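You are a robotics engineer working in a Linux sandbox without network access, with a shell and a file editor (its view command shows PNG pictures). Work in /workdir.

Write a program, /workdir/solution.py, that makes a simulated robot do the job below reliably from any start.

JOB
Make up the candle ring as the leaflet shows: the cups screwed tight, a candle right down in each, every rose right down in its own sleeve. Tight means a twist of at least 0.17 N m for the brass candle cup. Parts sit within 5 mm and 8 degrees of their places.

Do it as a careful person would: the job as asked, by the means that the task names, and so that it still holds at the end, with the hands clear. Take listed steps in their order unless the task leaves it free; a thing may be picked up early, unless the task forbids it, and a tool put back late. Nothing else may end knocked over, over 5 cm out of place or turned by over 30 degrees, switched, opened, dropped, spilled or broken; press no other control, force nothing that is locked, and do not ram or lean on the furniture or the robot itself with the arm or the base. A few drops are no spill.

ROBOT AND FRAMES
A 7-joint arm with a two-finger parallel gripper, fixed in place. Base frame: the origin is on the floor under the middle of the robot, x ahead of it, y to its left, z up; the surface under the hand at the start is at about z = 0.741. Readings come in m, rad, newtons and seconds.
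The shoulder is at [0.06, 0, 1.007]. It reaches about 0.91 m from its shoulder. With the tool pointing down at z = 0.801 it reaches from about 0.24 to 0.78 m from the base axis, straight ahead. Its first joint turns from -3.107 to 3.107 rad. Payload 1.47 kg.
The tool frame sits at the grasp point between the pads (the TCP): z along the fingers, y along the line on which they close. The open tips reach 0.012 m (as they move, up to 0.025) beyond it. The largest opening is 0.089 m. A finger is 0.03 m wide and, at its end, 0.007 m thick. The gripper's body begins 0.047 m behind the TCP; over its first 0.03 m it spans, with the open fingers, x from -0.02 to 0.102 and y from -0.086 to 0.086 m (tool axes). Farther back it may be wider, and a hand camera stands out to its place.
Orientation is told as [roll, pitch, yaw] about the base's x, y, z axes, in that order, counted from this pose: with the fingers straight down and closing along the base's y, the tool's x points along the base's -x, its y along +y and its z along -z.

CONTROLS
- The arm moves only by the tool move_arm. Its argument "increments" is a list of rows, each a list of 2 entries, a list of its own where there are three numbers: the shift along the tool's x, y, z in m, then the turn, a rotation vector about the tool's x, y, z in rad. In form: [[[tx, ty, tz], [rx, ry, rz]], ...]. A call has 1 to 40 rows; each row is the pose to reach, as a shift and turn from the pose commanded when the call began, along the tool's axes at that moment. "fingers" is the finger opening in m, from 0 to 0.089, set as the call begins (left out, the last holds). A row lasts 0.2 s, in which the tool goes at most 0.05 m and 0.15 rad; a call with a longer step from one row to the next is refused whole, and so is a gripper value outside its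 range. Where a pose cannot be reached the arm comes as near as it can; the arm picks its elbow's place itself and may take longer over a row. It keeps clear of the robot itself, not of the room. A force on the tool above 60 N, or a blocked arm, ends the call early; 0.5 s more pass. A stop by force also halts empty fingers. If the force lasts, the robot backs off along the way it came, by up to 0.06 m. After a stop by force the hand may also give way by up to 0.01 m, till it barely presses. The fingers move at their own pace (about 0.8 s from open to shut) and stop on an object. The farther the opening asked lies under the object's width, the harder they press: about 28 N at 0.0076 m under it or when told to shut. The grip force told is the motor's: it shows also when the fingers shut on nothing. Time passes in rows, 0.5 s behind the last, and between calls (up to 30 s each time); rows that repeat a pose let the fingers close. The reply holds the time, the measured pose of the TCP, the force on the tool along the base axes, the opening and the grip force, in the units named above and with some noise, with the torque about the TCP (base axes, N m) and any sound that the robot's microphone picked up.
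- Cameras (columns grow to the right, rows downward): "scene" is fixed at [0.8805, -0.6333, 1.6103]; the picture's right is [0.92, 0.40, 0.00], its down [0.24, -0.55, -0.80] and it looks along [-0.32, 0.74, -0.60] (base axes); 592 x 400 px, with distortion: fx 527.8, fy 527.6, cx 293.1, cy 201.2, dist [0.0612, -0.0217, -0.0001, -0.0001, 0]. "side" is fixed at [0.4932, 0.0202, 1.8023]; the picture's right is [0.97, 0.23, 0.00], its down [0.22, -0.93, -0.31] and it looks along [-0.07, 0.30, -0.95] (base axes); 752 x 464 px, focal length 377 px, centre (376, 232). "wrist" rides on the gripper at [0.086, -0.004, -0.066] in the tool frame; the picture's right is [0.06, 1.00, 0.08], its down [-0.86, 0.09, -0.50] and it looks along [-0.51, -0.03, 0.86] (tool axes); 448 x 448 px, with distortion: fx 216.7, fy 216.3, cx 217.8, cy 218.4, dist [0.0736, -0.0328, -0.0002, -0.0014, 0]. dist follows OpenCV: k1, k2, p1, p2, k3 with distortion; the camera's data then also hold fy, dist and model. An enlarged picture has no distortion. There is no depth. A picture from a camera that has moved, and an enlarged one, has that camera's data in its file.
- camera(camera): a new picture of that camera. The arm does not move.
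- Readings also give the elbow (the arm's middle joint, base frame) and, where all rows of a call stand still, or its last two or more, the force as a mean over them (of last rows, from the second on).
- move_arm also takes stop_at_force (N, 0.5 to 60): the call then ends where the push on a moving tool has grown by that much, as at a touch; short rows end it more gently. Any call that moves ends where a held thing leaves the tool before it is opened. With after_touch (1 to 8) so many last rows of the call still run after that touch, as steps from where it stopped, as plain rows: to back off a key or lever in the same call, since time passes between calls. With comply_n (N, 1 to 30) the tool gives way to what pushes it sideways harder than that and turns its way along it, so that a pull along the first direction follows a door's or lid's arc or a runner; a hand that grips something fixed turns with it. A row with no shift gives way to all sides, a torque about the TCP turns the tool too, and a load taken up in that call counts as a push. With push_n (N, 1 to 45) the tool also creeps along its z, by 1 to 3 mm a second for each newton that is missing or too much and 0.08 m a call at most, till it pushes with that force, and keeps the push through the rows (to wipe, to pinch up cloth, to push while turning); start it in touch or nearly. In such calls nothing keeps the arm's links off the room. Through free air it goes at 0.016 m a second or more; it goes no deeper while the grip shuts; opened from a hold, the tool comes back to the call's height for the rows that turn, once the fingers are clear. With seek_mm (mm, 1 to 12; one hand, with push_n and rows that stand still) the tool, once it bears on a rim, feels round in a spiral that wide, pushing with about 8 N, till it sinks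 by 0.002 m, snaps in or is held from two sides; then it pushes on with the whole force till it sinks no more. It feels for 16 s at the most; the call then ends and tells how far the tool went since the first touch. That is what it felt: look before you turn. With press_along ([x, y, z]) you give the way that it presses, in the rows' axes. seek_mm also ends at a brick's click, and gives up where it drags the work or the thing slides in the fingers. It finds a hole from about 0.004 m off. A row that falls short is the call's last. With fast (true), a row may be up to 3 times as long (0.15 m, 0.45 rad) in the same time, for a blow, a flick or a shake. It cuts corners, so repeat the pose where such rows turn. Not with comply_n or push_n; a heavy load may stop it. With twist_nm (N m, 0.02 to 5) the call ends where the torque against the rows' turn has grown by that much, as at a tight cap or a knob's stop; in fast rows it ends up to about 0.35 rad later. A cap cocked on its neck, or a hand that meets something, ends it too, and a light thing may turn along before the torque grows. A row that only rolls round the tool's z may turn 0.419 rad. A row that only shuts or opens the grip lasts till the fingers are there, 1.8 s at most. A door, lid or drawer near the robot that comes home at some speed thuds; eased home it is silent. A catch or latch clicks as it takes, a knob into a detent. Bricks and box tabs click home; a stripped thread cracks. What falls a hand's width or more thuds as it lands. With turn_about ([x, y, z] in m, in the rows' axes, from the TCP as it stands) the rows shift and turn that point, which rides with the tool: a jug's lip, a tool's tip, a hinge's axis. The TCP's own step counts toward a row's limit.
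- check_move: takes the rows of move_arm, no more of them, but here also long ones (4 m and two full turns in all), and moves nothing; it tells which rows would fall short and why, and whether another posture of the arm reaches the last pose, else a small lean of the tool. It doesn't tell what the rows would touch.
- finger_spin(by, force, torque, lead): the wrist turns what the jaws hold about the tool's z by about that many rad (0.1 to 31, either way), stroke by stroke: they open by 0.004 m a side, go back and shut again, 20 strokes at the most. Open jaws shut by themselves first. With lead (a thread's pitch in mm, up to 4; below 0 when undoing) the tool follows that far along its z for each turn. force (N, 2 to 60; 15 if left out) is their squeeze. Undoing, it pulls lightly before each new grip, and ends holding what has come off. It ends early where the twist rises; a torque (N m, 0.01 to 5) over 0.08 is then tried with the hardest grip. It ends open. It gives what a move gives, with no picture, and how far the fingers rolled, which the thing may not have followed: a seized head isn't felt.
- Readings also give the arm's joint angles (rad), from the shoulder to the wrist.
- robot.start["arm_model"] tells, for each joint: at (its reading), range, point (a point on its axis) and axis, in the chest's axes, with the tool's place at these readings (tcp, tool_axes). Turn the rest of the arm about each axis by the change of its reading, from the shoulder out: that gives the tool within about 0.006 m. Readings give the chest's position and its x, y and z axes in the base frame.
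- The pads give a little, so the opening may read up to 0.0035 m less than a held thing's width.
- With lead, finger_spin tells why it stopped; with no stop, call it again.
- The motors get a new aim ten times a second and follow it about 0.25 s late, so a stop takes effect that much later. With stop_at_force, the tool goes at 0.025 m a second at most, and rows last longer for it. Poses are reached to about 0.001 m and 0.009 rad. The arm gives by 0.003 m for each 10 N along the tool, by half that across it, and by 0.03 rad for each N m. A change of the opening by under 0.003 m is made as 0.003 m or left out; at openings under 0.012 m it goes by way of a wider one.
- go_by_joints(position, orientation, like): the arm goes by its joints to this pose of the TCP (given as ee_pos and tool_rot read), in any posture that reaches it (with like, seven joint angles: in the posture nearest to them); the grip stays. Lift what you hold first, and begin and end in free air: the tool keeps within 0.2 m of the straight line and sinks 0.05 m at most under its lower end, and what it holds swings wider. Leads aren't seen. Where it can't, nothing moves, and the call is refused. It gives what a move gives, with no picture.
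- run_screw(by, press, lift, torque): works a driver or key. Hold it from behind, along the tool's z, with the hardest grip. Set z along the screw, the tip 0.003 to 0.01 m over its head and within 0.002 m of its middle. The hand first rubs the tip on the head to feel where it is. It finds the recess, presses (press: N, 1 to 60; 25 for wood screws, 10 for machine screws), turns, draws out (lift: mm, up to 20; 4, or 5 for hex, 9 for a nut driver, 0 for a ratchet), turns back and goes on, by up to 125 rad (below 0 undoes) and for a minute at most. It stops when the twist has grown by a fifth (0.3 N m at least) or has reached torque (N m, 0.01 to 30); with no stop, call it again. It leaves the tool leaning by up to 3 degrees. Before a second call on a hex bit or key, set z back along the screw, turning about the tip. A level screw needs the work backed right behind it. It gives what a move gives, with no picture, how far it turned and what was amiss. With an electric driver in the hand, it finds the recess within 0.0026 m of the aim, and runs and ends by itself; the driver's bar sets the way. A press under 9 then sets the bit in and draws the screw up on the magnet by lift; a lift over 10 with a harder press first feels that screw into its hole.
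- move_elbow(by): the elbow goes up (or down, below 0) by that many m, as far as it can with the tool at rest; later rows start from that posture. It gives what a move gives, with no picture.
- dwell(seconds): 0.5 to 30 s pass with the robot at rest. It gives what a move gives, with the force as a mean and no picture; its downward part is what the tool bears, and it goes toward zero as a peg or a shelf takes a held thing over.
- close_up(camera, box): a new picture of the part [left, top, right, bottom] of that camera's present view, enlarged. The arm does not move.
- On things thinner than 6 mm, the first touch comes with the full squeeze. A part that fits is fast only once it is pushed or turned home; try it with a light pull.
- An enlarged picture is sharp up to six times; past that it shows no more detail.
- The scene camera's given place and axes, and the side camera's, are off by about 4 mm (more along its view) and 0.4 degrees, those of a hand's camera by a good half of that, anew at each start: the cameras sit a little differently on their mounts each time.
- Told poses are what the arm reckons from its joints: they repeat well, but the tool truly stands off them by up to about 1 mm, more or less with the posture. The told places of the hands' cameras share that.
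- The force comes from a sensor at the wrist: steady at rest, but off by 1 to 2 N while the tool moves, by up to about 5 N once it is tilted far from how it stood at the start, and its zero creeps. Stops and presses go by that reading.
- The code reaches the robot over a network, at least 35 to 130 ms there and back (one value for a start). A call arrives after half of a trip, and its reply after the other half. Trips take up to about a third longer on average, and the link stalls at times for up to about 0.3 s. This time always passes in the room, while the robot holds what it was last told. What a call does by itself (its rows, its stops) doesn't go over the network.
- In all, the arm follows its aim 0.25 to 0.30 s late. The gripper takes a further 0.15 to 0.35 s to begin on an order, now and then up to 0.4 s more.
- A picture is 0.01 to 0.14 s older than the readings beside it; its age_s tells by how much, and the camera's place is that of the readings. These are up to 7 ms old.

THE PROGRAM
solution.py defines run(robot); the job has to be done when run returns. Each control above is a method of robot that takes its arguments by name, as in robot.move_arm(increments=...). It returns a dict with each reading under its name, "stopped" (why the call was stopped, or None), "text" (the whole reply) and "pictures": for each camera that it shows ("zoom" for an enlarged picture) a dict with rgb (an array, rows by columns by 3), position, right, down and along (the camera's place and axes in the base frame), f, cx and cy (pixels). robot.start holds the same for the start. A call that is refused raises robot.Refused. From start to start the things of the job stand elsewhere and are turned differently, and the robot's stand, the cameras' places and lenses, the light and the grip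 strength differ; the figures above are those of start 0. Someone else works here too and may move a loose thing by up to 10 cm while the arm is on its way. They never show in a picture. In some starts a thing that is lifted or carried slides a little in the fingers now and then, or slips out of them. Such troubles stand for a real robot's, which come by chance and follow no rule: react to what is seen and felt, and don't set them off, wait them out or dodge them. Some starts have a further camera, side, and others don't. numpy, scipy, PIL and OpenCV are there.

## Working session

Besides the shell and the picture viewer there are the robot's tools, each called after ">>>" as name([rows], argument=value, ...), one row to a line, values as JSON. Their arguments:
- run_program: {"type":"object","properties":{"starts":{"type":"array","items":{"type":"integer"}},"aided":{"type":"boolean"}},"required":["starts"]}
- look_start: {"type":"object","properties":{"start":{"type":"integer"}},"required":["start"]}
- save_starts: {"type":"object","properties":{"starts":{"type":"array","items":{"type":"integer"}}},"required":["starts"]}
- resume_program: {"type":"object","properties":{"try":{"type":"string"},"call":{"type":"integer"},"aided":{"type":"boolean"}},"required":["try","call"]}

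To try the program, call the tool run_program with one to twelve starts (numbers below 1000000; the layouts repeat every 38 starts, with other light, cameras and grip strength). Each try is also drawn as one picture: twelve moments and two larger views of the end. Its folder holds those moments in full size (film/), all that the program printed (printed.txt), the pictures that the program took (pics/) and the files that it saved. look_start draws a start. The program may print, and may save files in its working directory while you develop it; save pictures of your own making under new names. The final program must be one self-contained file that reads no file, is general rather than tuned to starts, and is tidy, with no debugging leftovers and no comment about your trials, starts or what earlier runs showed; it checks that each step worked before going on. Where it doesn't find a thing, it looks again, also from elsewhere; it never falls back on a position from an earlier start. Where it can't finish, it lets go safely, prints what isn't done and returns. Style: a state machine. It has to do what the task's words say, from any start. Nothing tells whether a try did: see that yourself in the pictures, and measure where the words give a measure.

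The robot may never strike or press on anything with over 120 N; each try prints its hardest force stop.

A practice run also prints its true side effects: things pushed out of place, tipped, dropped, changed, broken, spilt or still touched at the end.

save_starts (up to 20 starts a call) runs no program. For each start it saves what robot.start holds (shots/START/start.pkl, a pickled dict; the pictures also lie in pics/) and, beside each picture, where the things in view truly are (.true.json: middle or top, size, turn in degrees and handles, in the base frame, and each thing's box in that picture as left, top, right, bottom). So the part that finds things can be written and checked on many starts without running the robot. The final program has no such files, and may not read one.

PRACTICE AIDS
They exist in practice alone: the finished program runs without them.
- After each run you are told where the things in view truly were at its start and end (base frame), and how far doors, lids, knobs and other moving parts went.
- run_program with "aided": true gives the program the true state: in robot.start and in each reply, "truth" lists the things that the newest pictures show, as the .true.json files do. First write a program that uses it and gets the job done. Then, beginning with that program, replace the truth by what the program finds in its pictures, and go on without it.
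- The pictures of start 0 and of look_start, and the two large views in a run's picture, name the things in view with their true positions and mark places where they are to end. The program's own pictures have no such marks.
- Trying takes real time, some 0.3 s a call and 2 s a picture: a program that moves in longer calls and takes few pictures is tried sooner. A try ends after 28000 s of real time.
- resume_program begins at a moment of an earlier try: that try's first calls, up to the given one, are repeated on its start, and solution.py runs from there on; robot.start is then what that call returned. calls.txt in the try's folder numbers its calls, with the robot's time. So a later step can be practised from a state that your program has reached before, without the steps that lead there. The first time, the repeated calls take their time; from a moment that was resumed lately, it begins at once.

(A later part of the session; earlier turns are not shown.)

```bash
cd /workdir && ls && wc -l src/* && cat mk.sh && cat src/10_geometry.py src/20_arm.py
```

```text
dev
mk.sh
mont.py
old
pics
runs
shots
solution.py
src
start0
summ.py
v
  186 src/10_geometry.py
  301 src/20_arm.py
  136 src/30_outline.py
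  215 src/40_ring.py
  329 src/50_parts.py
  101 src/60_room.py
  178 src/70_scout.py
  122 src/80_planner.py
  396 src/90_job.py
 1964 total
#!/bin/bash
# mk.sh [state pickle]  : dev build;  mk.sh final : clean build
cd /workdir; rm -f dev/resume.txt
if [ "$1" = final ]; then cat src/*.py > solution.py; else cat src/*.py dev/spy.py dev/hook.py > solution.py; [ -n "$1" ] && realpath $1 > dev/resume.txt; fi
python -c "import ast;ast.parse(open('/workdir/solution.py').read())"
"""Makes up the candle ring as its leaflet shows: cups, roses, candles.

The job is a state machine (class Job). The ring, the parts, the leaflet and whatever
else stands about are found with the hand camera, heights are checked by touch, and
every step is checked by force and by sight before the next one begins.
Lengths are in metres and angles in radians.
"""
import copy
import itertools
from collections import namedtuple

import cv2
import numpy as np
from scipy import ndimage
from scipy.optimize import least_squares
from scipy.spatial import Delaunay, cKDTree
from scipy.spatial.transform import Rotation

DEG = np.pi / 180
UP = np.array([0.0, 0.0, 1.0])
TOOL_DOWN = np.diag([-1.0, 1.0, -1.0])
WIDE_OPEN = 0.089
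HOVER = 0.06
LEVERS = np.array([0.5, 0.5, 0.3, 0.4, 0.2, 0.2, 0.08])  # hand travel per radian of each joint


class Trouble(Exception):
    """A step did not work out; the message says what was seen or felt."""


class Slipped(Trouble):
    """The held part has left the fingers."""


# ---------------------------------------------------------------- geometry

def norm(vector):
    return np.linalg.norm(vector, axis=-1)


def unit(vector):
    vector = np.asarray(vector, float)
    return vector / np.maximum(norm(vector)[..., None], 1e-12)


def turn(vector):
    return Rotation.from_rotvec(vector).as_matrix()


def turn_vector(matrix):
    return Rotation.from_matrix(matrix).as_rotvec()


def wrap(angle):
    return (angle + np.pi) % (2 * np.pi) - np.pi


def round_about(count):
    return np.arange(count) * 2 * np.pi / count


def heading(angle):
    """Level unit vectors at these compass angles."""
    return np.stack([np.cos(angle), np.sin(angle), np.zeros(np.shape(angle))], -1)


def all_ways(count):
    """Unit vectors spread evenly over the sphere."""
    rise = np.linspace(-1, 1, count)[:, None]
    return heading(np.arange(count) * np.pi * (3 - 5 ** 0.5)) * np.sqrt(1 - rise ** 2) + rise * UP


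def bearing(vector):
    return np.arctan2(vector[..., 1], vector[..., 0])


def between(a, b):
    return np.arccos(np.clip(np.sum(unit(a) * unit(b), -1), -1, 1))


def across(axis):
    """Two unit vectors square to the axis and to each other."""
    first = unit(np.cross(axis, UP if abs(axis[2]) < 0.7 else [0.0, 1.0, 0.0]))
    return first, np.cross(axis, first)


def swing(a, b):
    """The smallest turn that takes direction a to direction b."""
    normal = np.cross(a, b)
    return turn(between(a, b) * (unit(normal) if norm(normal) > 1e-9 else across(a)[0]))


def attitude(yaw, lean=0.0):
    """Tool axes with the camera's side toward yaw and the fingers leaning that way."""
    return turn(UP * (yaw + np.pi)) @ TOOL_DOWN @ turn([0.0, lean, 0.0])


def at_height(point, z):
    return np.array([point[0], point[1], z])


def lattice(centre, half, step, u=(1.0, 0.0, 0.0), v=(0.0, 1.0, 0.0)):
    """A square of points about the centre; columns run along u and rows along v."""
    count = int(round(half / step))
    ticks = np.arange(-count, count + 1) * step
    return centre + ticks[None, :, None] * np.array(u) + ticks[:, None, None] * np.array(v)


def crossing(eyes, rays):
    """The point nearest to all the rays, and by how much each one misses it."""
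    eyes, rays = np.array(eyes), np.array(rays)
    flatten = np.eye(3) - rays[:, :, None] * rays[:, None, :]
    point = np.linalg.lstsq(flatten.sum(0), np.einsum("nij,nj->i", flatten, eyes), rcond=None)[0]
    return point, norm(np.einsum("nij,nj->ni", flatten, point - eyes))


def disc(radius):
    size = 2 * max(1, int(round(radius))) + 1
    return cv2.getStructuringElement(cv2.MORPH_ELLIPSE, (size, size))


def band_mean(image, inner, outer):
    """The mean over a ring-shaped band about each pixel."""
    reach = int(np.ceil(outer))
    radius = np.hypot(*np.mgrid[-reach:reach + 1, -reach:reach + 1])
    kernel = ((radius >= inner) & (radius <= outer)).astype(np.float32)
    return cv2.filter2D(np.float32(image), -1, kernel / kernel.sum())


def peaks(score, apart, least, count):
    """Row and column of the highest local maxima, the best first."""
    top = (score == ndimage.maximum_filter(score, 2 * int(apart) + 1)) & (score > least)
    found = []
    for cell in np.argwhere(top)[np.argsort(-score[top])]:
        if len(found) < count and all(norm(cell - np.array(other)) > apart for other in found):
            found.append(tuple(cell))
    return found


class View:
    """A picture with its pinhole camera, corrected by a small shift and turn."""

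    def __init__(self, picture, fix=np.zeros(6)):
        self.rgb = np.asarray(picture["rgb"], np.uint8)
        self.focal = float(picture["f"])
        self.middle = np.array([picture["cx"], picture["cy"]], float)
        self.told_eye = np.array(picture["position"], float)
        axes = np.column_stack([picture["right"], picture["down"], picture["along"]])
        self.told_axes = Rotation.from_matrix(axes).as_matrix()
        self.unmasked = np.ones(self.rgb.shape[:2], np.uint8)
        self.correct(fix)

    def correct(self, fix):
        self.eye = self.told_eye + self.told_axes @ fix[:3]
        self.axes = self.told_axes @ turn(fix[3:])

    def depth(self, points):
        return (points - self.eye) @ self.axes[:, 2]

    def project(self, points):
        local = (points - self.eye) @ self.axes
        return self.middle + self.focal * local[..., :2] / np.maximum(local[..., 2:], 1e-3)

    def ray(self, pixels):
        flat = (np.asarray(pixels, float) - self.middle) / self.focal
        return unit(flat @ self.axes[:, :2].T + self.axes[:, 2])

    def on_level(self, pixels, z):
        rays = self.ray(pixels)
        return self.eye + rays * (z - self.eye[2]) / np.minimum(rays[..., 2:], -1e-3)

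    def read(self, pixels, image=None):
        """The picture, or an image of its size, at a table of pixels; 0 outside."""
        image = np.float32(self.rgb if image is None else image)
        return cv2.remap(image, np.float32(np.clip(pixels, -9, 9999)), None, cv2.INTER_LINEAR)

    def sample(self, points, image=None):
        return self.read(self.project(points), image)

    def shows(self, points):
        """Which of a table of points lie in the picture and not behind the hand."""
        return self.sample(points, self.unmasked) > 0.99

    def mask(self, corners):
        hull = cv2.convexHull(np.int32(np.clip(self.project(corners), -5000, 5000)))
        cv2.fillConvexPoly(self.unmasked, hull, 0)


# ---------------------------------------------------------------- the arm

def finger_reach(opening):
    """How far the finger tips stand out beyond the TCP; the fingers swing on links."""
    return np.sqrt(0.055 ** 2 - (opening / 2 - 0.009) ** 2) - 0.030


def hand_balls(opening, lens):
    """The hand as rows of x, y, z and radius in the tool frame."""
    tip, half = finger_reach(opening), opening / 2
    back = tip - np.arange(6) * 0.008
    balls = []
    for side in (-1, 1):
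        faces = side * (half + np.array([0.0, 0.008]))
        balls += itertools.product(np.linspace(-0.016, 0.016, 5), faces, back, [0.0])
        balls += itertools.product((-0.008, 0.008), [side * (half + 0.0145)], back[1:], [0.0])
        balls += [(0.0, side * (half + 0.011 + 0.03 * k), tip - 0.047 - 0.027 * k, 0.012)
                  for k in np.linspace(0, 1, 4)]
    for z, radius in ((-0.068, 0.029), (-0.095, 0.033), (-0.125, 0.038)):
        balls += [(0.003, y, z, radius) for y in (-0.03, -0.01, 0.01, 0.03)]
    balls += [(-0.043, 0.0, -0.1, 0.028), (0.06, 0.0, -0.105, 0.016)]
    balls += [(*(lens + [0.005, 0.0, -0.016]), 0.023)]
    balls += [(0.0, 0.0, z, 0.048) for z in (-0.16, -0.195, -0.23, -0.265)]
    return np.array(balls)


def hand_blocks(opening):
    """The corners of convex blocks that cover what the hand camera sees of the hand."""
    tip, half = finger_reach(opening) + 0.003, opening / 2
    blocks = [list(itertools.product((-0.02, 0.031), (-0.06, 0.06), (-0.044, -0.07)))]
    for side in (-1, 1):
        inner, outer = side * (half - 0.002), side * (half + 0.017)
        blocks.append(list(itertools.product((-0.018, 0.018), (inner, outer), (tip, tip - 0.055))))
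        corners = ((inner, tip - 0.04), (outer, tip - 0.04), (side * (half + 0.058), tip - 0.068),
                   (side * (half + 0.05), -0.08), (side * 0.012, -0.08))
        blocks.append([(x, y, z) for x in (-0.017, 0.017) for y, z in corners])
    return [np.array(block) for block in blocks]


class Chain:
    """The arm's kinematics, for many postures at once."""

    def __init__(self, start):
        model, chest = start["arm_model"], np.array(start["chest position"])
        self.zero = np.array(model["at"])
        self.low, self.high = np.array(model["range"]).T + [[0.1], [-0.1]]
        self.low[3] = 0.55
        self.points = np.array(model["point"]) + chest
        self.axes = unit(model["axis"])
        self.tcp = np.array(model["tcp"]) + chest
        self.tool = Rotation.from_matrix(np.array(model["tool_axes"]).T).as_matrix()
        self.shoulder = self.points[0]
        self.roll_sense = np.sign(self.axes[6] @ self.tool[:, 2])

    def forward(self, joints):
        """The TCP, the tool's axes, and a point and direction of each joint's axis."""
        joints = np.atleast_2d(joints)
        frame, shift = np.tile(np.eye(3), (len(joints), 1, 1)), np.zeros((len(joints), 3))
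        points, axes = [], []
        for angle, zero, point, axis in zip(joints.T, self.zero, self.points, self.axes):
            points.append(frame @ point + shift)
            axes.append(frame @ axis)
            frame = frame @ turn(np.outer(angle - zero, axis))
            shift = points[-1] - frame @ point
        return frame @ self.tcp + shift, frame @ self.tool, np.stack(points, 1), np.stack(axes, 1)

    def solve(self, places, tools, seed=None):
        """Elbow-up postures for these poses, and which of the poses they reach."""
        places, tools = np.atleast_2d(places), np.reshape(tools, (-1, 3, 3))
        joints = np.tile([0.0, 0.0, 0.0, 1.8, 0.0, 1.3, 0.0], (len(places), 1))
        if seed is None:
            joints[:, 0] = bearing(places - self.shoulder)
            joints[:, 6] = wrap(joints[:, 0] - bearing(tools[:, :, 1]) - np.pi / 2)
        else:
            joints[:] = seed
        for count in range(30):
            place, tool, points, axes = self.forward(joints)
            miss = np.hstack([places - place, 0.3 * turn_vector(tools @ tool.swapaxes(1, 2))])
            effect = np.concatenate([np.cross(axes, place[:, None] - points), 0.3 * axes], 2)
            jacobian = effect.swapaxes(1, 2)
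            ease = -joints * [0, 0, 0.5, 0, 0.15, 0, 0] * (count < 22)
            rest = miss[..., None] - jacobian @ ease[..., None]
            step = ease + (effect @ np.linalg.solve(jacobian @ effect + 1e-4 * np.eye(6), rest))[..., 0]
            step /= np.maximum(1.0, np.abs(step).max(1, keepdims=True) / 0.4)
            joints = np.clip(joints + step, self.low - 0.2, self.high + 0.2)
        inside = np.all((joints > self.low) & (joints < self.high), 1)
        return joints, inside & (norm(miss) < 0.001)


class Arm:
    """Moves, grips and takes pictures; keeps the latest readings."""

    def __init__(self, robot, room):
        self.robot, self.room = robot, room
        self.chain, self.camera = Chain(robot.start), robot.start["pictures"]["wrist"]
        self.load = None
        self.fix = np.zeros(6)
        self.mounts = []
        self.note(robot.start)
        self.picture()

    def note(self, reply):
        self.place = np.array(reply["ee_pos"])
        self.tool = Rotation.from_euler("xyz", reply["tool_rot"]).as_matrix() @ TOOL_DOWN
        self.joints = np.array(reply["joint angles"])
        self.opening = reply["grip_width"]
        self.force = np.array(reply.get("mean force", reply["ft_force"]))
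        self.torque = np.array(reply["torque"])

    def call(self, control, **arguments):
        """Runs a control and tells why it stopped early, if it did."""
        try:
            reply = getattr(self.robot, control)(**arguments)
        except self.robot.Refused as refusal:
            raise Trouble(f"{control} was refused: {refusal}") from refusal
        self.note(reply)
        if self.load is not None and self.opening < 0.5 * self.load.width:
            part, self.load = self.load.part, None
            raise Slipped(f"the {part.name} slipped out of the fingers")
        return reply["stopped"]

    # -- pictures

    @property
    def lens(self):
        """The hand camera's place and axes in the tool frame."""
        places, axes = zip(*self.mounts)
        axes = Rotation.from_matrix(np.mean(axes, 0)).as_matrix()
        return np.mean(places, 0) + axes @ self.fix[:3], axes @ turn(self.fix[3:])

    def picture(self, target=None, radius=None):
        """A picture of the hand camera: all it sees, or enlarged to a ball about a target."""
        lens, size = self.camera, len(self.camera["rgb"])
        middle, half = np.full(2, size / 2), size / 2
        if target is not None:
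            place, axes = self.lens
            local = ((target - self.place) @ self.tool - place) @ axes
            flat = local[:2] / max(local[2], 0.02)
            bulge = lens["dist"][0] * (flat @ flat) if "dist" in lens else 0.0
            half = np.clip(lens["f"] * radius * norm(local) / max(local[2], 0.02) ** 2, size / 12, half)
            middle = np.array([lens["cx"], lens["cy"]]) + lens["f"] * flat * (1 + bulge)
            middle = np.clip(middle, half, size - half)
        box = np.round(np.concatenate([middle - half, middle + half])).astype(int).tolist()
        view = View(self.robot.close_up(camera="wrist", box=box)["pictures"]["zoom"], self.fix)
        self.mounts.append(((view.told_eye - self.place) @ self.tool, self.tool.T @ view.told_axes))
        self.tool = view.axes @ self.lens[1].T
        for block in hand_blocks(self.opening):
            view.mask(self.place + block @ self.tool.T)
        return view

    # -- straight moves

    def line(self, place, tool=None, step=0.03, **options):
        """Goes straight to a pose, by this step for each row."""
        shift = (place - self.place) @ self.tool
        twist = np.zeros(3) if tool is None else turn_vector(self.tool.T @ tool)
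        count = int(np.clip(np.ceil(max(norm(shift) / step, norm(twist) / 0.12)), 1, 40))
        rows = [[(shift * k).tolist(), (twist * k).tolist()] for k in np.arange(1, count + 1) / count]
        return self.call("move_arm", increments=rows, **options)

    def feel(self, place, tool=None, force=4.0, step=0.005):
        """Goes slowly to a pose and tells whether a touch ended the move."""
        return bool(self.line(place, tool, step, stop_at_force=force))

    def settle(self, place):
        """Takes up the last millimetre sideways, over which the joints stick and jump."""
        for _ in range(4):
            if norm((place - self.place)[:2]) > 0.0005:
                self.line(self.place + (place - self.place) * [0.7, 0.7, 0.0])

    def withdraw(self):
        """Rises until the hand and what it holds are clear of everything."""
        for _ in range(4):
            if self.leeway(self.joints)[0] < 0.025:
                self.feel(self.place + 0.03 * UP, force=8, step=0.01)

    def stay(self, rows=1, **options):
        return self.call("move_arm", increments=[[[0, 0, 0], [0, 0, 0]]] * rows, **options)

    def fingers(self, opening):
        opening = float(np.clip(opening, 0.0, WIDE_OPEN))
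        if abs(opening - self.opening) > 0.002:
            self.stay(fingers=opening)

    def press(self, force, rows=6, **options):
        """Presses straight down."""
        return self.stay(rows, push_n=force, press_along=(-UP @ self.tool).tolist(), **options)

    def roll(self, angle, step=0.14, **options):
        """Turns clockwise about the fingers' axis, and stands still for a moment."""
        count = int(np.clip(np.ceil(abs(angle) / step), 1, 38))
        angles = np.sign(angle) * np.minimum(np.r_[1:count + 1, count, count] * step, abs(angle))
        return self.call("move_arm", increments=[[[0, 0, 0], [0, 0, a]] for a in angles.tolist()], **options)

    def twist(self, count):
        """The mean of so many readings of the torque about the upright."""
        return np.mean([(self.stay(2), self.torque[2])[1] for _ in range(count)])

    def free_roll(self, sense, opening, ignore):
        """How far the hand can roll one way or the other before something is in its way."""
        sense *= self.chain.roll_sense
        postures = self.joints + np.outer(sense * np.arange(53) * 0.1, np.eye(7)[6])
        gaps = self.gaps(postures, opening, ignore)[0]
        free = (gaps > min(0.006, gaps[0] - 0.001)) & (sense * postures[:, 6] < 2.8)
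        return 0.1 * np.sum(np.cumprod(free[1:]))

    # -- planned moves

    def balls(self, joints, opening):
        """The hand and the arm in these postures: middles, and their radii."""
        place, tool, points, _ = self.chain.forward(joints)
        hand = hand_balls(opening, self.lens[0])
        share = np.linspace(0, 1, 6)[:, None]
        forearm = points[:, 3:4] * share + points[:, 5:6] * (1 - share)
        middles = np.concatenate([place[:, None] + hand[:, :3] @ tool.swapaxes(1, 2), forearm], 1)
        return middles, np.concatenate([hand[:, 3], np.full(6, 0.055)])

    def gaps(self, joints, opening, ignore=()):
        """How near the arm comes to things, and to the floor, in each posture."""
        middles, radii = self.balls(joints, opening)
        return ((self.room.distance(middles, ignore) - radii).min(1),
                (middles[..., 2] - radii).min(1) - self.room.floor)

    def leeway(self, joints):
        """The least gap between the room and the arm, with what it holds, in each posture."""
        gaps = list(self.gaps(joints, self.opening))
        if self.load is not None:
            place, tool = self.chain.forward(joints)[:2]
            points = place[:, None] + self.load.hull() @ tool.swapaxes(1, 2)
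            gaps += [self.room.distance(points).min(1), points[..., 2].min(1) - self.room.floor]
        return np.min(gaps, 0)

    def raised(self, joints, level):
        """A like posture with the TCP at least at this level, drawn in or out if need be."""
        place, tool = (value[0] for value in self.chain.forward(joints)[:2])
        if place[2] > level - 0.01:
            return joints
        outward = heading(bearing(place - self.chain.shoulder))
        places = at_height(place, level) + np.outer([0, -0.02, -0.05, 0.05, -0.1, 0.1, -0.2], outward)
        postures, reached = self.chain.solve(places, np.tile(tool, (len(places), 1, 1)), joints)
        reached &= self.leeway(postures) > 0.005
        return postures[np.argmax(reached)] if reached.any() else joints

    def route(self, goal):
        """The lowest way by the joints to a posture that keeps off everything known."""
        ends = np.array([self.joints, goal])
        places, end_gaps = self.chain.forward(ends)[0], self.leeway(ends)
        best, best_lack = None, np.inf
        for rise in (0.0, 0.03, 0.06, 0.1, 0.14, 0.19, 0.25, 0.32):
            level = places[:, 2].min() + rise
            stops = [self.joints, self.raised(self.joints, level), self.raised(goal, level), goal]
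            path = np.vstack([np.linspace(a, b, 2 + int(np.abs((b - a) * LEVERS).sum() / 0.015))
                              for a, b in zip(stops, stops[1:])])
            away = np.abs((path[:, None] - ends) * LEVERS).sum(2)
            wanted = np.minimum(0.022, (end_gaps - 0.003 + 0.06 * away).min(1))
            lack = (wanted - self.leeway(path)).max()
            if lack < best_lack - 0.001:
                best, best_lack = [b for a, b in zip(stops, stops[1:]) if b is not a], lack
            if lack <= 0:
                break
        if best_lack > 0.012:
            raise Trouble("there is no free way for the arm")
        return best

    def travel(self, place, tool, goal=None):
        """Goes through free air to a pose."""
        if goal is None:
            (goal,), (reached,) = self.chain.solve(place, tool)
            if not reached:
                raise Trouble("a pose is out of reach")
        for stop in self.route(goal):
            spot, axes = (place, tool) if stop is goal else (v[0] for v in self.chain.forward(stop)[:2])
            angles = Rotation.from_matrix(axes @ TOOL_DOWN).as_euler("xyz")
            stopped = self.call("go_by_joints", position=spot.tolist(),
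                                orientation=angles.tolist(), like=stop.tolist())
            if stopped or norm(self.place - spot) > 0.01:
                raise Trouble(f"the arm did not get where it was sent: {stopped}")

    def effort(self, postures):
        return np.abs((postures - self.joints) * LEVERS).sum(-1)

    def go_to_best(self, places, tools, costs=0.0, gap=0.025):
        """Goes to the handiest of several poses and tells which one that is."""
        postures, reached = self.chain.solve(places, tools)
        costs = costs + self.effort(postures)
        usable = np.flatnonzero(reached & (self.leeway(postures) > gap))
        for index in sorted(usable, key=lambda k: costs[k])[:3]:
            try:
                self.travel(np.asarray(places[index]), tools[index], postures[index])
                return index
            except Slipped:
                raise
            except Trouble:
                continue
        raise Trouble("no pose for the hand is both free and in reach")

    def aim(self, eyes, tools, costs=0.0):
        """Brings the hand camera to the handiest of several places."""
        return self.go_to_best(np.array(eyes) - np.array(tools) @ self.lens[0], tools, costs)
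```

```bash
cd /workdir && cat src/30_outline.py src/40_ring.py
```

```text
# ---------------------------------------------------------------- round bodies in pictures

def box_distance(*oversteps):
    """The signed distance to a box, given by how much a point oversteps each pair of faces."""
    return np.sqrt(np.sum(np.maximum(oversteps, 0) ** 2, 0)) + np.minimum(np.max(oversteps, 0), 0)


class Body:
    """A stack of cylinders on one axis: rows of start, end and radius, counted from the foot.

    Its edges in a picture are its rims (rows of station and radius) and the flanks of its
    cones (rows of a station and radius for either end).
    """

    def __init__(self, foot, axis, cylinders, rims=(), cones=()):
        self.foot, self.axis = np.array(foot, float), unit(axis)
        self.cylinders, self.rims = np.reshape(cylinders, (-1, 3)), np.reshape(rims, (-1, 2))
        self.cones = np.reshape(cones, (-1, 2, 2))

    def at(self, station):
        return self.foot + np.multiply.outer(station, self.axis)

    def distance(self, points):
        along = (points - self.foot) @ self.axis
        out = norm(points - self.at(along))
        gaps = np.full(along.shape, np.inf)
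        for start, end, radius in self.cylinders:
            gaps = np.minimum(gaps, box_distance(np.maximum(start - along, along - end), out - radius))
        return gaps

    def outline(self, eye):
        """Points on the body's edges as seen from the eye, and the edges' directions."""
        toward = eye - self.at((eye - self.foot) @ self.axis)
        front, side = unit(toward), unit(np.cross(self.axis, toward))
        points, tangents = [], []
        for start, end in self.cones:
            stations, radii = np.linspace(start, end, 12)[1:-1].T
            near = min(radii.mean() / norm(toward), 1.0)
            for sign in (-1, 1):
                points.append(self.at(stations) + np.outer(radii, near * front + sign * np.sqrt(1 - near ** 2) * side))
                tangents.append(unit(np.gradient(points[-1], axis=0)))
        spokes = heading(round_about(36))[:, :2] @ [front, side]
        for station, radius in self.rims:
            points.append(self.at(station) + radius * spokes)
            tangents.append(np.cross(self.axis, spokes))
        return np.vstack(points), np.vstack(tangents)

    def image(self, view):
        """The image in which the body's edges are looked for."""
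        return np.float32(view.rgb) / 120

    def hides(self, points, eye):
        steps = np.linspace(0.03, 0.25, 32)[:, None, None] ** 2
        return (self.distance(points + steps * unit(eye - points)) < -0.0002).any(0)


def edge_slopes(view, image, pixels, normals, width):
    """How sharply an image changes across edges through these pixels."""
    change = view.read(pixels + width * normals, image) - view.read(pixels - width * normals, image)
    return norm(change.reshape(*pixels.shape[:2], -1))


class Sighting:
    """The edges that one view shows of a body, which may seem to have slipped across the view."""

    def __init__(self, view, body, slip=0.0):
        self.view, self.image = view, body.image(view)
        points, tangents = body.outline(view.eye)
        self.scale = view.focal / max(view.depth(points).mean(), 0.02)
        self.seen = view.shows(points[None])[0] & ~body.hides(points, view.eye)
        self.pixels = view.project(points[self.seen])
        along = unit(view.project((points + 1e-4 * tangents)[self.seen]) - self.pixels)
        self.normals = along[:, ::-1] * [1, -1]
        self.pixels += slip * self.scale

    def moved(self, body, slip):
        """How far out the edge points would lie for another pose of the body."""
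        pixels = self.view.project(body.outline(self.view.eye)[0][self.seen])
        return np.sum(((pixels - self.pixels) / self.scale + slip) * self.normals, 1)

    def blurred(self, width):
        return cv2.GaussianBlur(self.image, (0, 0), 0.7 * width)

    def best_slip(self, span):
        """The slip, by up to this span, that lays the outline on edges."""
        step = max(span / 20, 0.0004) * self.scale
        shifts = lattice(np.zeros(3), span * self.scale, step)[..., :2].reshape(-1, 1, 2)
        image, pixels = self.blurred(step), self.pixels + shifts
        slopes = (edge_slopes(self.view, image, pixels, self.normals, step)
                  - edge_slopes(self.view, image, pixels, self.normals[:, ::-1] * [1, -1], step))
        slips = shifts[:, 0] / self.scale
        return slips[np.argmax(np.tanh(slopes / 0.2).mean(1) * (1 - 0.1 * norm(slips / span) ** 2))]

    def trace(self, span):
        """How far out the nearest clear edge lies at each point, and its weight."""
        offsets = np.linspace(-1, 1, 61) * max(span * self.scale, 1.5)
        width = max(1.0, 0.0002 * self.scale)
        pixels = self.pixels + offsets[:, None, None] * self.normals
        slopes = edge_slopes(self.view, self.blurred(width), pixels, self.normals, width)
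        slopes = ndimage.gaussian_filter1d(slopes, 0.5 / (offsets[1] - offsets[0]), axis=0, mode="nearest")
        crests = np.pad((slopes[1:-1] > slopes[:-2]) & (slopes[1:-1] >= slopes[2:]), ((1, 1), (0, 0)))
        weights = np.tanh(slopes / 0.15) * crests
        best = (weights * np.exp(-(offsets[:, None] / offsets[-1]) ** 2)).argmax(0)
        return offsets[best] / self.scale, weights[best, np.arange(len(best))]


def fit_edges(views, model, doubts, span, start=0.0):
    """Fits a model, which makes a body of some numbers, to edges at most the span off.

    The numbers are expected to be zero, give or take their doubts. Views from different
    postures may disagree a little. Gives the numbers and the share of the outline found.
    """
    count = len(doubts)
    numbers = np.zeros(count) + start
    sightings = [s for s in (Sighting(view, model(numbers)) for view in views) if s.seen.sum() > 5]
    numbers = np.concatenate([numbers] + [s.best_slip(span) for s in sightings])
    doubts = np.append(doubts, np.full(2 * len(sightings), 0.0007 if len(sightings) > 1 else 0.0001))
    for reach in (0.0016, 0.001, 0.0007):
        slips = numbers[count:].reshape(-1, 2)
        sightings = [Sighting(s.view, model(numbers[:count]), slip) for s, slip in zip(sightings, slips)]
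        if not sightings or not all(s.seen.any() for s in sightings):
            return numbers[:count], 0.0
        offsets, weights = map(np.concatenate, zip(*(s.trace(reach) for s in sightings)))

        def misses(guess):
            body = model(guess[:count])
            return np.concatenate([s.moved(body, slip) for s, slip in zip(sightings, guess[count:].reshape(-1, 2))]) - offsets

        def residuals(guess):
            scaled = misses(guess) / (reach / 3)
            return np.concatenate([weights * np.sign(scaled) * np.sqrt(np.log1p(scaled ** 2)), guess / doubts])

        numbers = least_squares(residuals, numbers, x_scale=np.maximum(doubts, 0.001), max_nfev=20).x
    return numbers[:count], np.mean((np.abs(misses(numbers)) < 0.0005) * (weights > 0.15))


# ---------------------------------------------------------------- colours and the ring

class Palette:
    """Tells colours apart by how they differ from the table's, whatever the light."""

    def __init__(self, table_rgb):
        self.red, self.blue = self.ratios(np.asarray(table_rgb, float))
        self.light, self.wood_yellow = table_rgb[1], -0.1

    @staticmethod
    def ratios(rgb):
        logs = np.log(np.float32(rgb) + 6)
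        return logs[..., 0] - logs[..., 1], logs[..., 2] - logs[..., 1]

    def tints(self, rgb):
        """How much redder and how much bluer than the table, against green."""
        red, blue = self.ratios(rgb)
        return red - self.red, blue - self.blue

    def green(self, rgb):
        red, blue = self.tints(rgb)
        return ramp(-red, 0.12, 0.24) * ramp(red + blue, 0.05, -0.1)

    def pale(self, rgb):
        """The pale green of the sleeves."""
        return ramp(-self.tints(rgb)[0], 0.06, 0.14) * ramp(rgb[..., 1] / self.light, 0.45, 0.75)

    def scarlet(self, rgb):
        red, blue = self.tints(rgb)
        return ramp(red, 0.5, 0.7) * ramp(blue, -0.1, 0.1)

    def pink(self, rgb):
        red, blue = self.tints(rgb)
        return ramp(red, 0.2, 0.35) * ramp(blue, -0.03, 0.08) * ramp(1.3 * red - blue, -0.05, 0.05)

    def purple(self, rgb):
        red, blue = self.tints(rgb)
        return ramp(red + blue, 0.35, 0.55) * ramp(red, -0.03, 0.05) * ramp(blue - 1.3 * red, -0.05, 0.05)

    def yellow(self, rgb):
        """Yellow petals and brass alike."""
        red, blue = self.tints(rgb)
        return ramp(-blue - 1.3 * red - self.wood_yellow, 0.15, 0.3) * ramp(red, -0.04, 0.03) * ramp(-blue, 0.2, 0.35)

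    def wood(self, rgb):
        red, blue = self.tints(rgb)
        return ramp(red, 0.09, 0.17) * ramp(-blue - 0.3 * red, -0.04, 0.02) * ramp(blue + 2.2 * red, -0.1, 0.0)

    def neutral(self, rgb):
        """Anything as little coloured as wax."""
        red, blue = self.tints(rgb)
        return ramp(np.abs(red), 0.3, 0.15) * ramp(np.abs(blue), 0.55, 0.3)

    def bare(self, rgb):
        red, blue = self.tints(rgb)
        return np.float32((np.abs(red) < 0.08) & (blue > -0.22) & (blue < 0.1))


def ramp(value, none, full):
    return np.clip((value - none) / (full - none), 0.0, 1.0)


def table_colour(view, centre):
    """The commonest light colour round about a point of the table."""
    grid = lattice(centre, 0.3, 0.006)
    colours = view.sample(grid)[view.shows(grid)]
    colours = colours[colours[:, 1] >= np.median(colours[:, 1])]
    tints = np.column_stack(Palette.ratios(colours))
    crowd = cKDTree(tints).query_ball_point(tints, 0.025, return_length=True)
    return np.median(colours[crowd >= 0.8 * crowd.max()], 0)


def find_wreaths(view, level):
    """Places and radii of leafy rings about a dark middle, taken to lie at this level."""
    step = 0.004
    grid = lattice(view.on_level(view.middle, level), 0.55, step)
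    table = table_colour(view, grid[len(grid) // 2, len(grid) // 2])
    rgb, shown = view.sample(grid), view.shows(grid)
    green = Palette(table).green(rgb) * shown
    dark = (rgb[..., 0] < 0.72 * table[0]) * shown * (1 - green)
    radii = np.arange(0.07, 0.17, 0.008) / step
    scores = np.array([band_mean(np.sqrt(band_mean(green, 0, 0.2 * r).clip(0)), 0.9 * r, 1.1 * r)
                       * band_mean(dark, 0, 0.6 * r) ** 3 for r in radii])
    return [(grid[cell], radii[scores[:, cell[0], cell[1]].argmax()] * step)
            for cell in peaks(scores.max(0), 25, 0.2, 2)]


class Ring:
    """The ring's pose and size. Its seats are told as angles from the bow."""

    SLEEVES = np.array([20, 100, 140, 220, 260, 340]) * DEG
    STUDS = np.array([60, 180, 300]) * DEG
    RADIUS = 0.099
    HEIGHT = 0.072

    def __init__(self, centre, radius, bow):
        self.centre, self.radius, self.bow = np.array(centre, float), radius, bow
        self.tall = 1.0

    @property
    def wide(self):
        """The kit's widths, like its heights (tall), as a share of the catalogue's."""
        return self.radius / self.RADIUS

    @property
    def table(self):
        return self.centre[2] - self.HEIGHT * self.tall

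    def seat(self, angle, height=HEIGHT):
        """The point of a seat's axis at this catalogue height over the table."""
        return (self.centre + self.radius * heading(self.bow + angle)
                + UP * (height - self.HEIGHT) * self.tall)

    def plate(self):
        top, radius = 0.0096 * self.tall, 0.1319 * self.wide
        return Body(at_height(self.centre, self.table), UP, [0.0, top, radius], [top, radius])

    def distance(self, points):
        out = np.abs(norm((points - self.centre)[..., :2]) - 0.098 * self.wide)
        vine = box_distance(out - 0.026 * self.wide + 0.015, points[..., 2] - self.table - 0.053 * self.tall + 0.015)
        posts = [Body(self.seat(angle, 0.0), UP, [0.0, top * self.tall, radius * self.wide])
                 for angles, top, radius in ((self.SLEEVES, 0.072, 0.0085), (self.STUDS, 0.066, 0.004))
                 for angle in angles]
        return np.min([vine - 0.015] + [body.distance(points) for body in posts + [self.plate()]], 0)


def find_ring(view, palette, centre, radius):
    """The ring by its sleeves and its bow, taken to lie at the level of the centre."""
    step = radius / 130
    grid = lattice(centre, 1.7 * radius, step)
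    rgb = cv2.GaussianBlur(view.sample(grid), (0, 0), 1.0)
    red, _ = palette.tints(rgb)
    pale = rgb[..., 1] * ramp(-red, 0.04, 0.12)
    score = np.zeros(pale.shape, np.float32)
    for reach in (6.0, 7.0, 8.2):
        shifts = np.round(reach * heading(round_about(12))[:, :2]).astype(int)
        rim = np.sort([np.roll(pale, shift, (0, 1)) for shift in shifts], 0)[1]
        score = np.maximum(score, rim - band_mean(rgb[..., 1], 0, 2))
    spots = np.array([grid[cell][:2] @ [1, 1j] for cell in peaks(score, 12, 12, 12)])
    pattern = np.exp(1j * Ring.SLEEVES)
    best, most = None, 3
    for (a, b), (i, j) in itertools.product(itertools.permutations(spots, 2), ((0, 2), (1, 3), (0, 3))):
        size = (b - a) / (pattern[j] - pattern[i])
        middle = a - size * pattern[i]
        misses = np.abs(middle + size * pattern[:, None] - spots).min(1) / abs(size)
        count = np.sum(1 - misses[misses < 0.05])
        if count > most and 0.75 < abs(size) / radius < 1.3 and abs(middle - centre[:2] @ [1, 1j]) < radius / 2:
            best, most = Ring([middle.real, middle.imag, centre[2]], abs(size), np.angle(size)), count
    if best is None:
        return None
    scarlet = palette.scarlet(rgb)
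    sides = best.bow + round_about(3)
    ribbon = [scarlet[norm(grid - best.centre - 1.15 * best.radius * heading(side)) < 0.4 * best.radius].sum()
              for side in sides]
    best.bow = sides[np.argmax(ribbon)]
    return best if max(ribbon) > 40 + 2 * np.median(ribbon) else None


def spot_sleeve(view, palette, point, wide, span):
    """The mouth of a sleeve, a pale green flange about a dark hole, near this point."""
    step = max(0.00015, span / 40)
    hole, flange = 0.0031 * wide / step, 0.0085 * wide / step
    grid = lattice(point, span + 0.011 * wide, step)
    rgb = view.sample(grid)
    light = np.log(rgb[..., 1] + 10)
    score = (band_mean(light, hole, 1.7 * hole) - band_mean(light, 0, hole)).clip(max=0.3)
    score += band_mean(rgb[..., 1], hole, flange) / 60
    spot = grid[np.unravel_index(np.argmax(score * (norm(grid - point) < span)), score.shape)]
    mouth = lambda shift: Body(spot + [*shift, 0], UP, [], np.outer([hole, flange], [0, step]))
    shift, share = fit_edges([view], mouth, np.full(2, 0.002), 0.001)
    spot = spot + [*shift, 0]
    rings = spot + np.multiply.outer([0.0012, 0.0054], wide * heading(round_about(16)))
    inner, outer = view.sample(rings)
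    pale = np.percentile(outer[:, 1], 10) > max(1.2 * inner[:, 1].mean(), 0.7 * outer[:, 1].max())
    greenish = palette.tints(outer.mean(0))[0] < -0.05
    return spot if share > 0.5 and pale and greenish and view.shows(rings).all() else None


def calibrate(views, palette, ring):
    """Fits the ring and the hand camera's mount to the sleeves in the views."""
    fix = np.zeros(6)
    for span in (0.012, 0.003):
        sightings = []
        for view, angle in itertools.product(views, Ring.SLEEVES):
            spot = spot_sleeve(view, palette, ring.seat(angle), ring.wide, span)
            if spot is not None:
                sightings.append((view, angle, view.project(spot)))
        if len(sightings) < 20:
            raise Trouble("too few of the ring's sleeves were seen")

        def residuals(numbers):
            ring.centre, (ring.radius, ring.bow) = numbers[6:9].copy(), numbers[9:]
            for view in views:
                view.correct(numbers[:6])
            misses = np.ravel([(view.project(ring.seat(angle)) - pixel) / view.focal / 0.001
                               for view, angle, pixel in sightings])
            return np.concatenate([np.arcsinh(misses), numbers[:3] / 0.003, numbers[3:6] / 0.005])

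        numbers = least_squares(residuals, np.concatenate([fix, ring.centre, [ring.radius, ring.bow]])).x
        fix, misses = numbers[:6], residuals(numbers)
    if np.median(np.abs(misses)) > 1.6:
        raise Trouble("the pictures of the ring do not agree")
    return fix


def measure_height(views, ring):
    """Finds how tall the kit is from the drop between the sleeves and the plate's rim."""
    sizes, scores = np.arange(0.72, 1.4, 0.01), []
    for ring.tall in sizes:
        rims = [Sighting(view, ring.plate()) for view in views]
        slopes = [edge_slopes(rim.view, rim.image, rim.pixels[None], rim.normals, 1.5) for rim in rims]
        scores.append(np.tanh(np.hstack(slopes)).mean())
    ring.tall = sizes[ndimage.gaussian_filter1d(scores, 1.0).argmax()]
```

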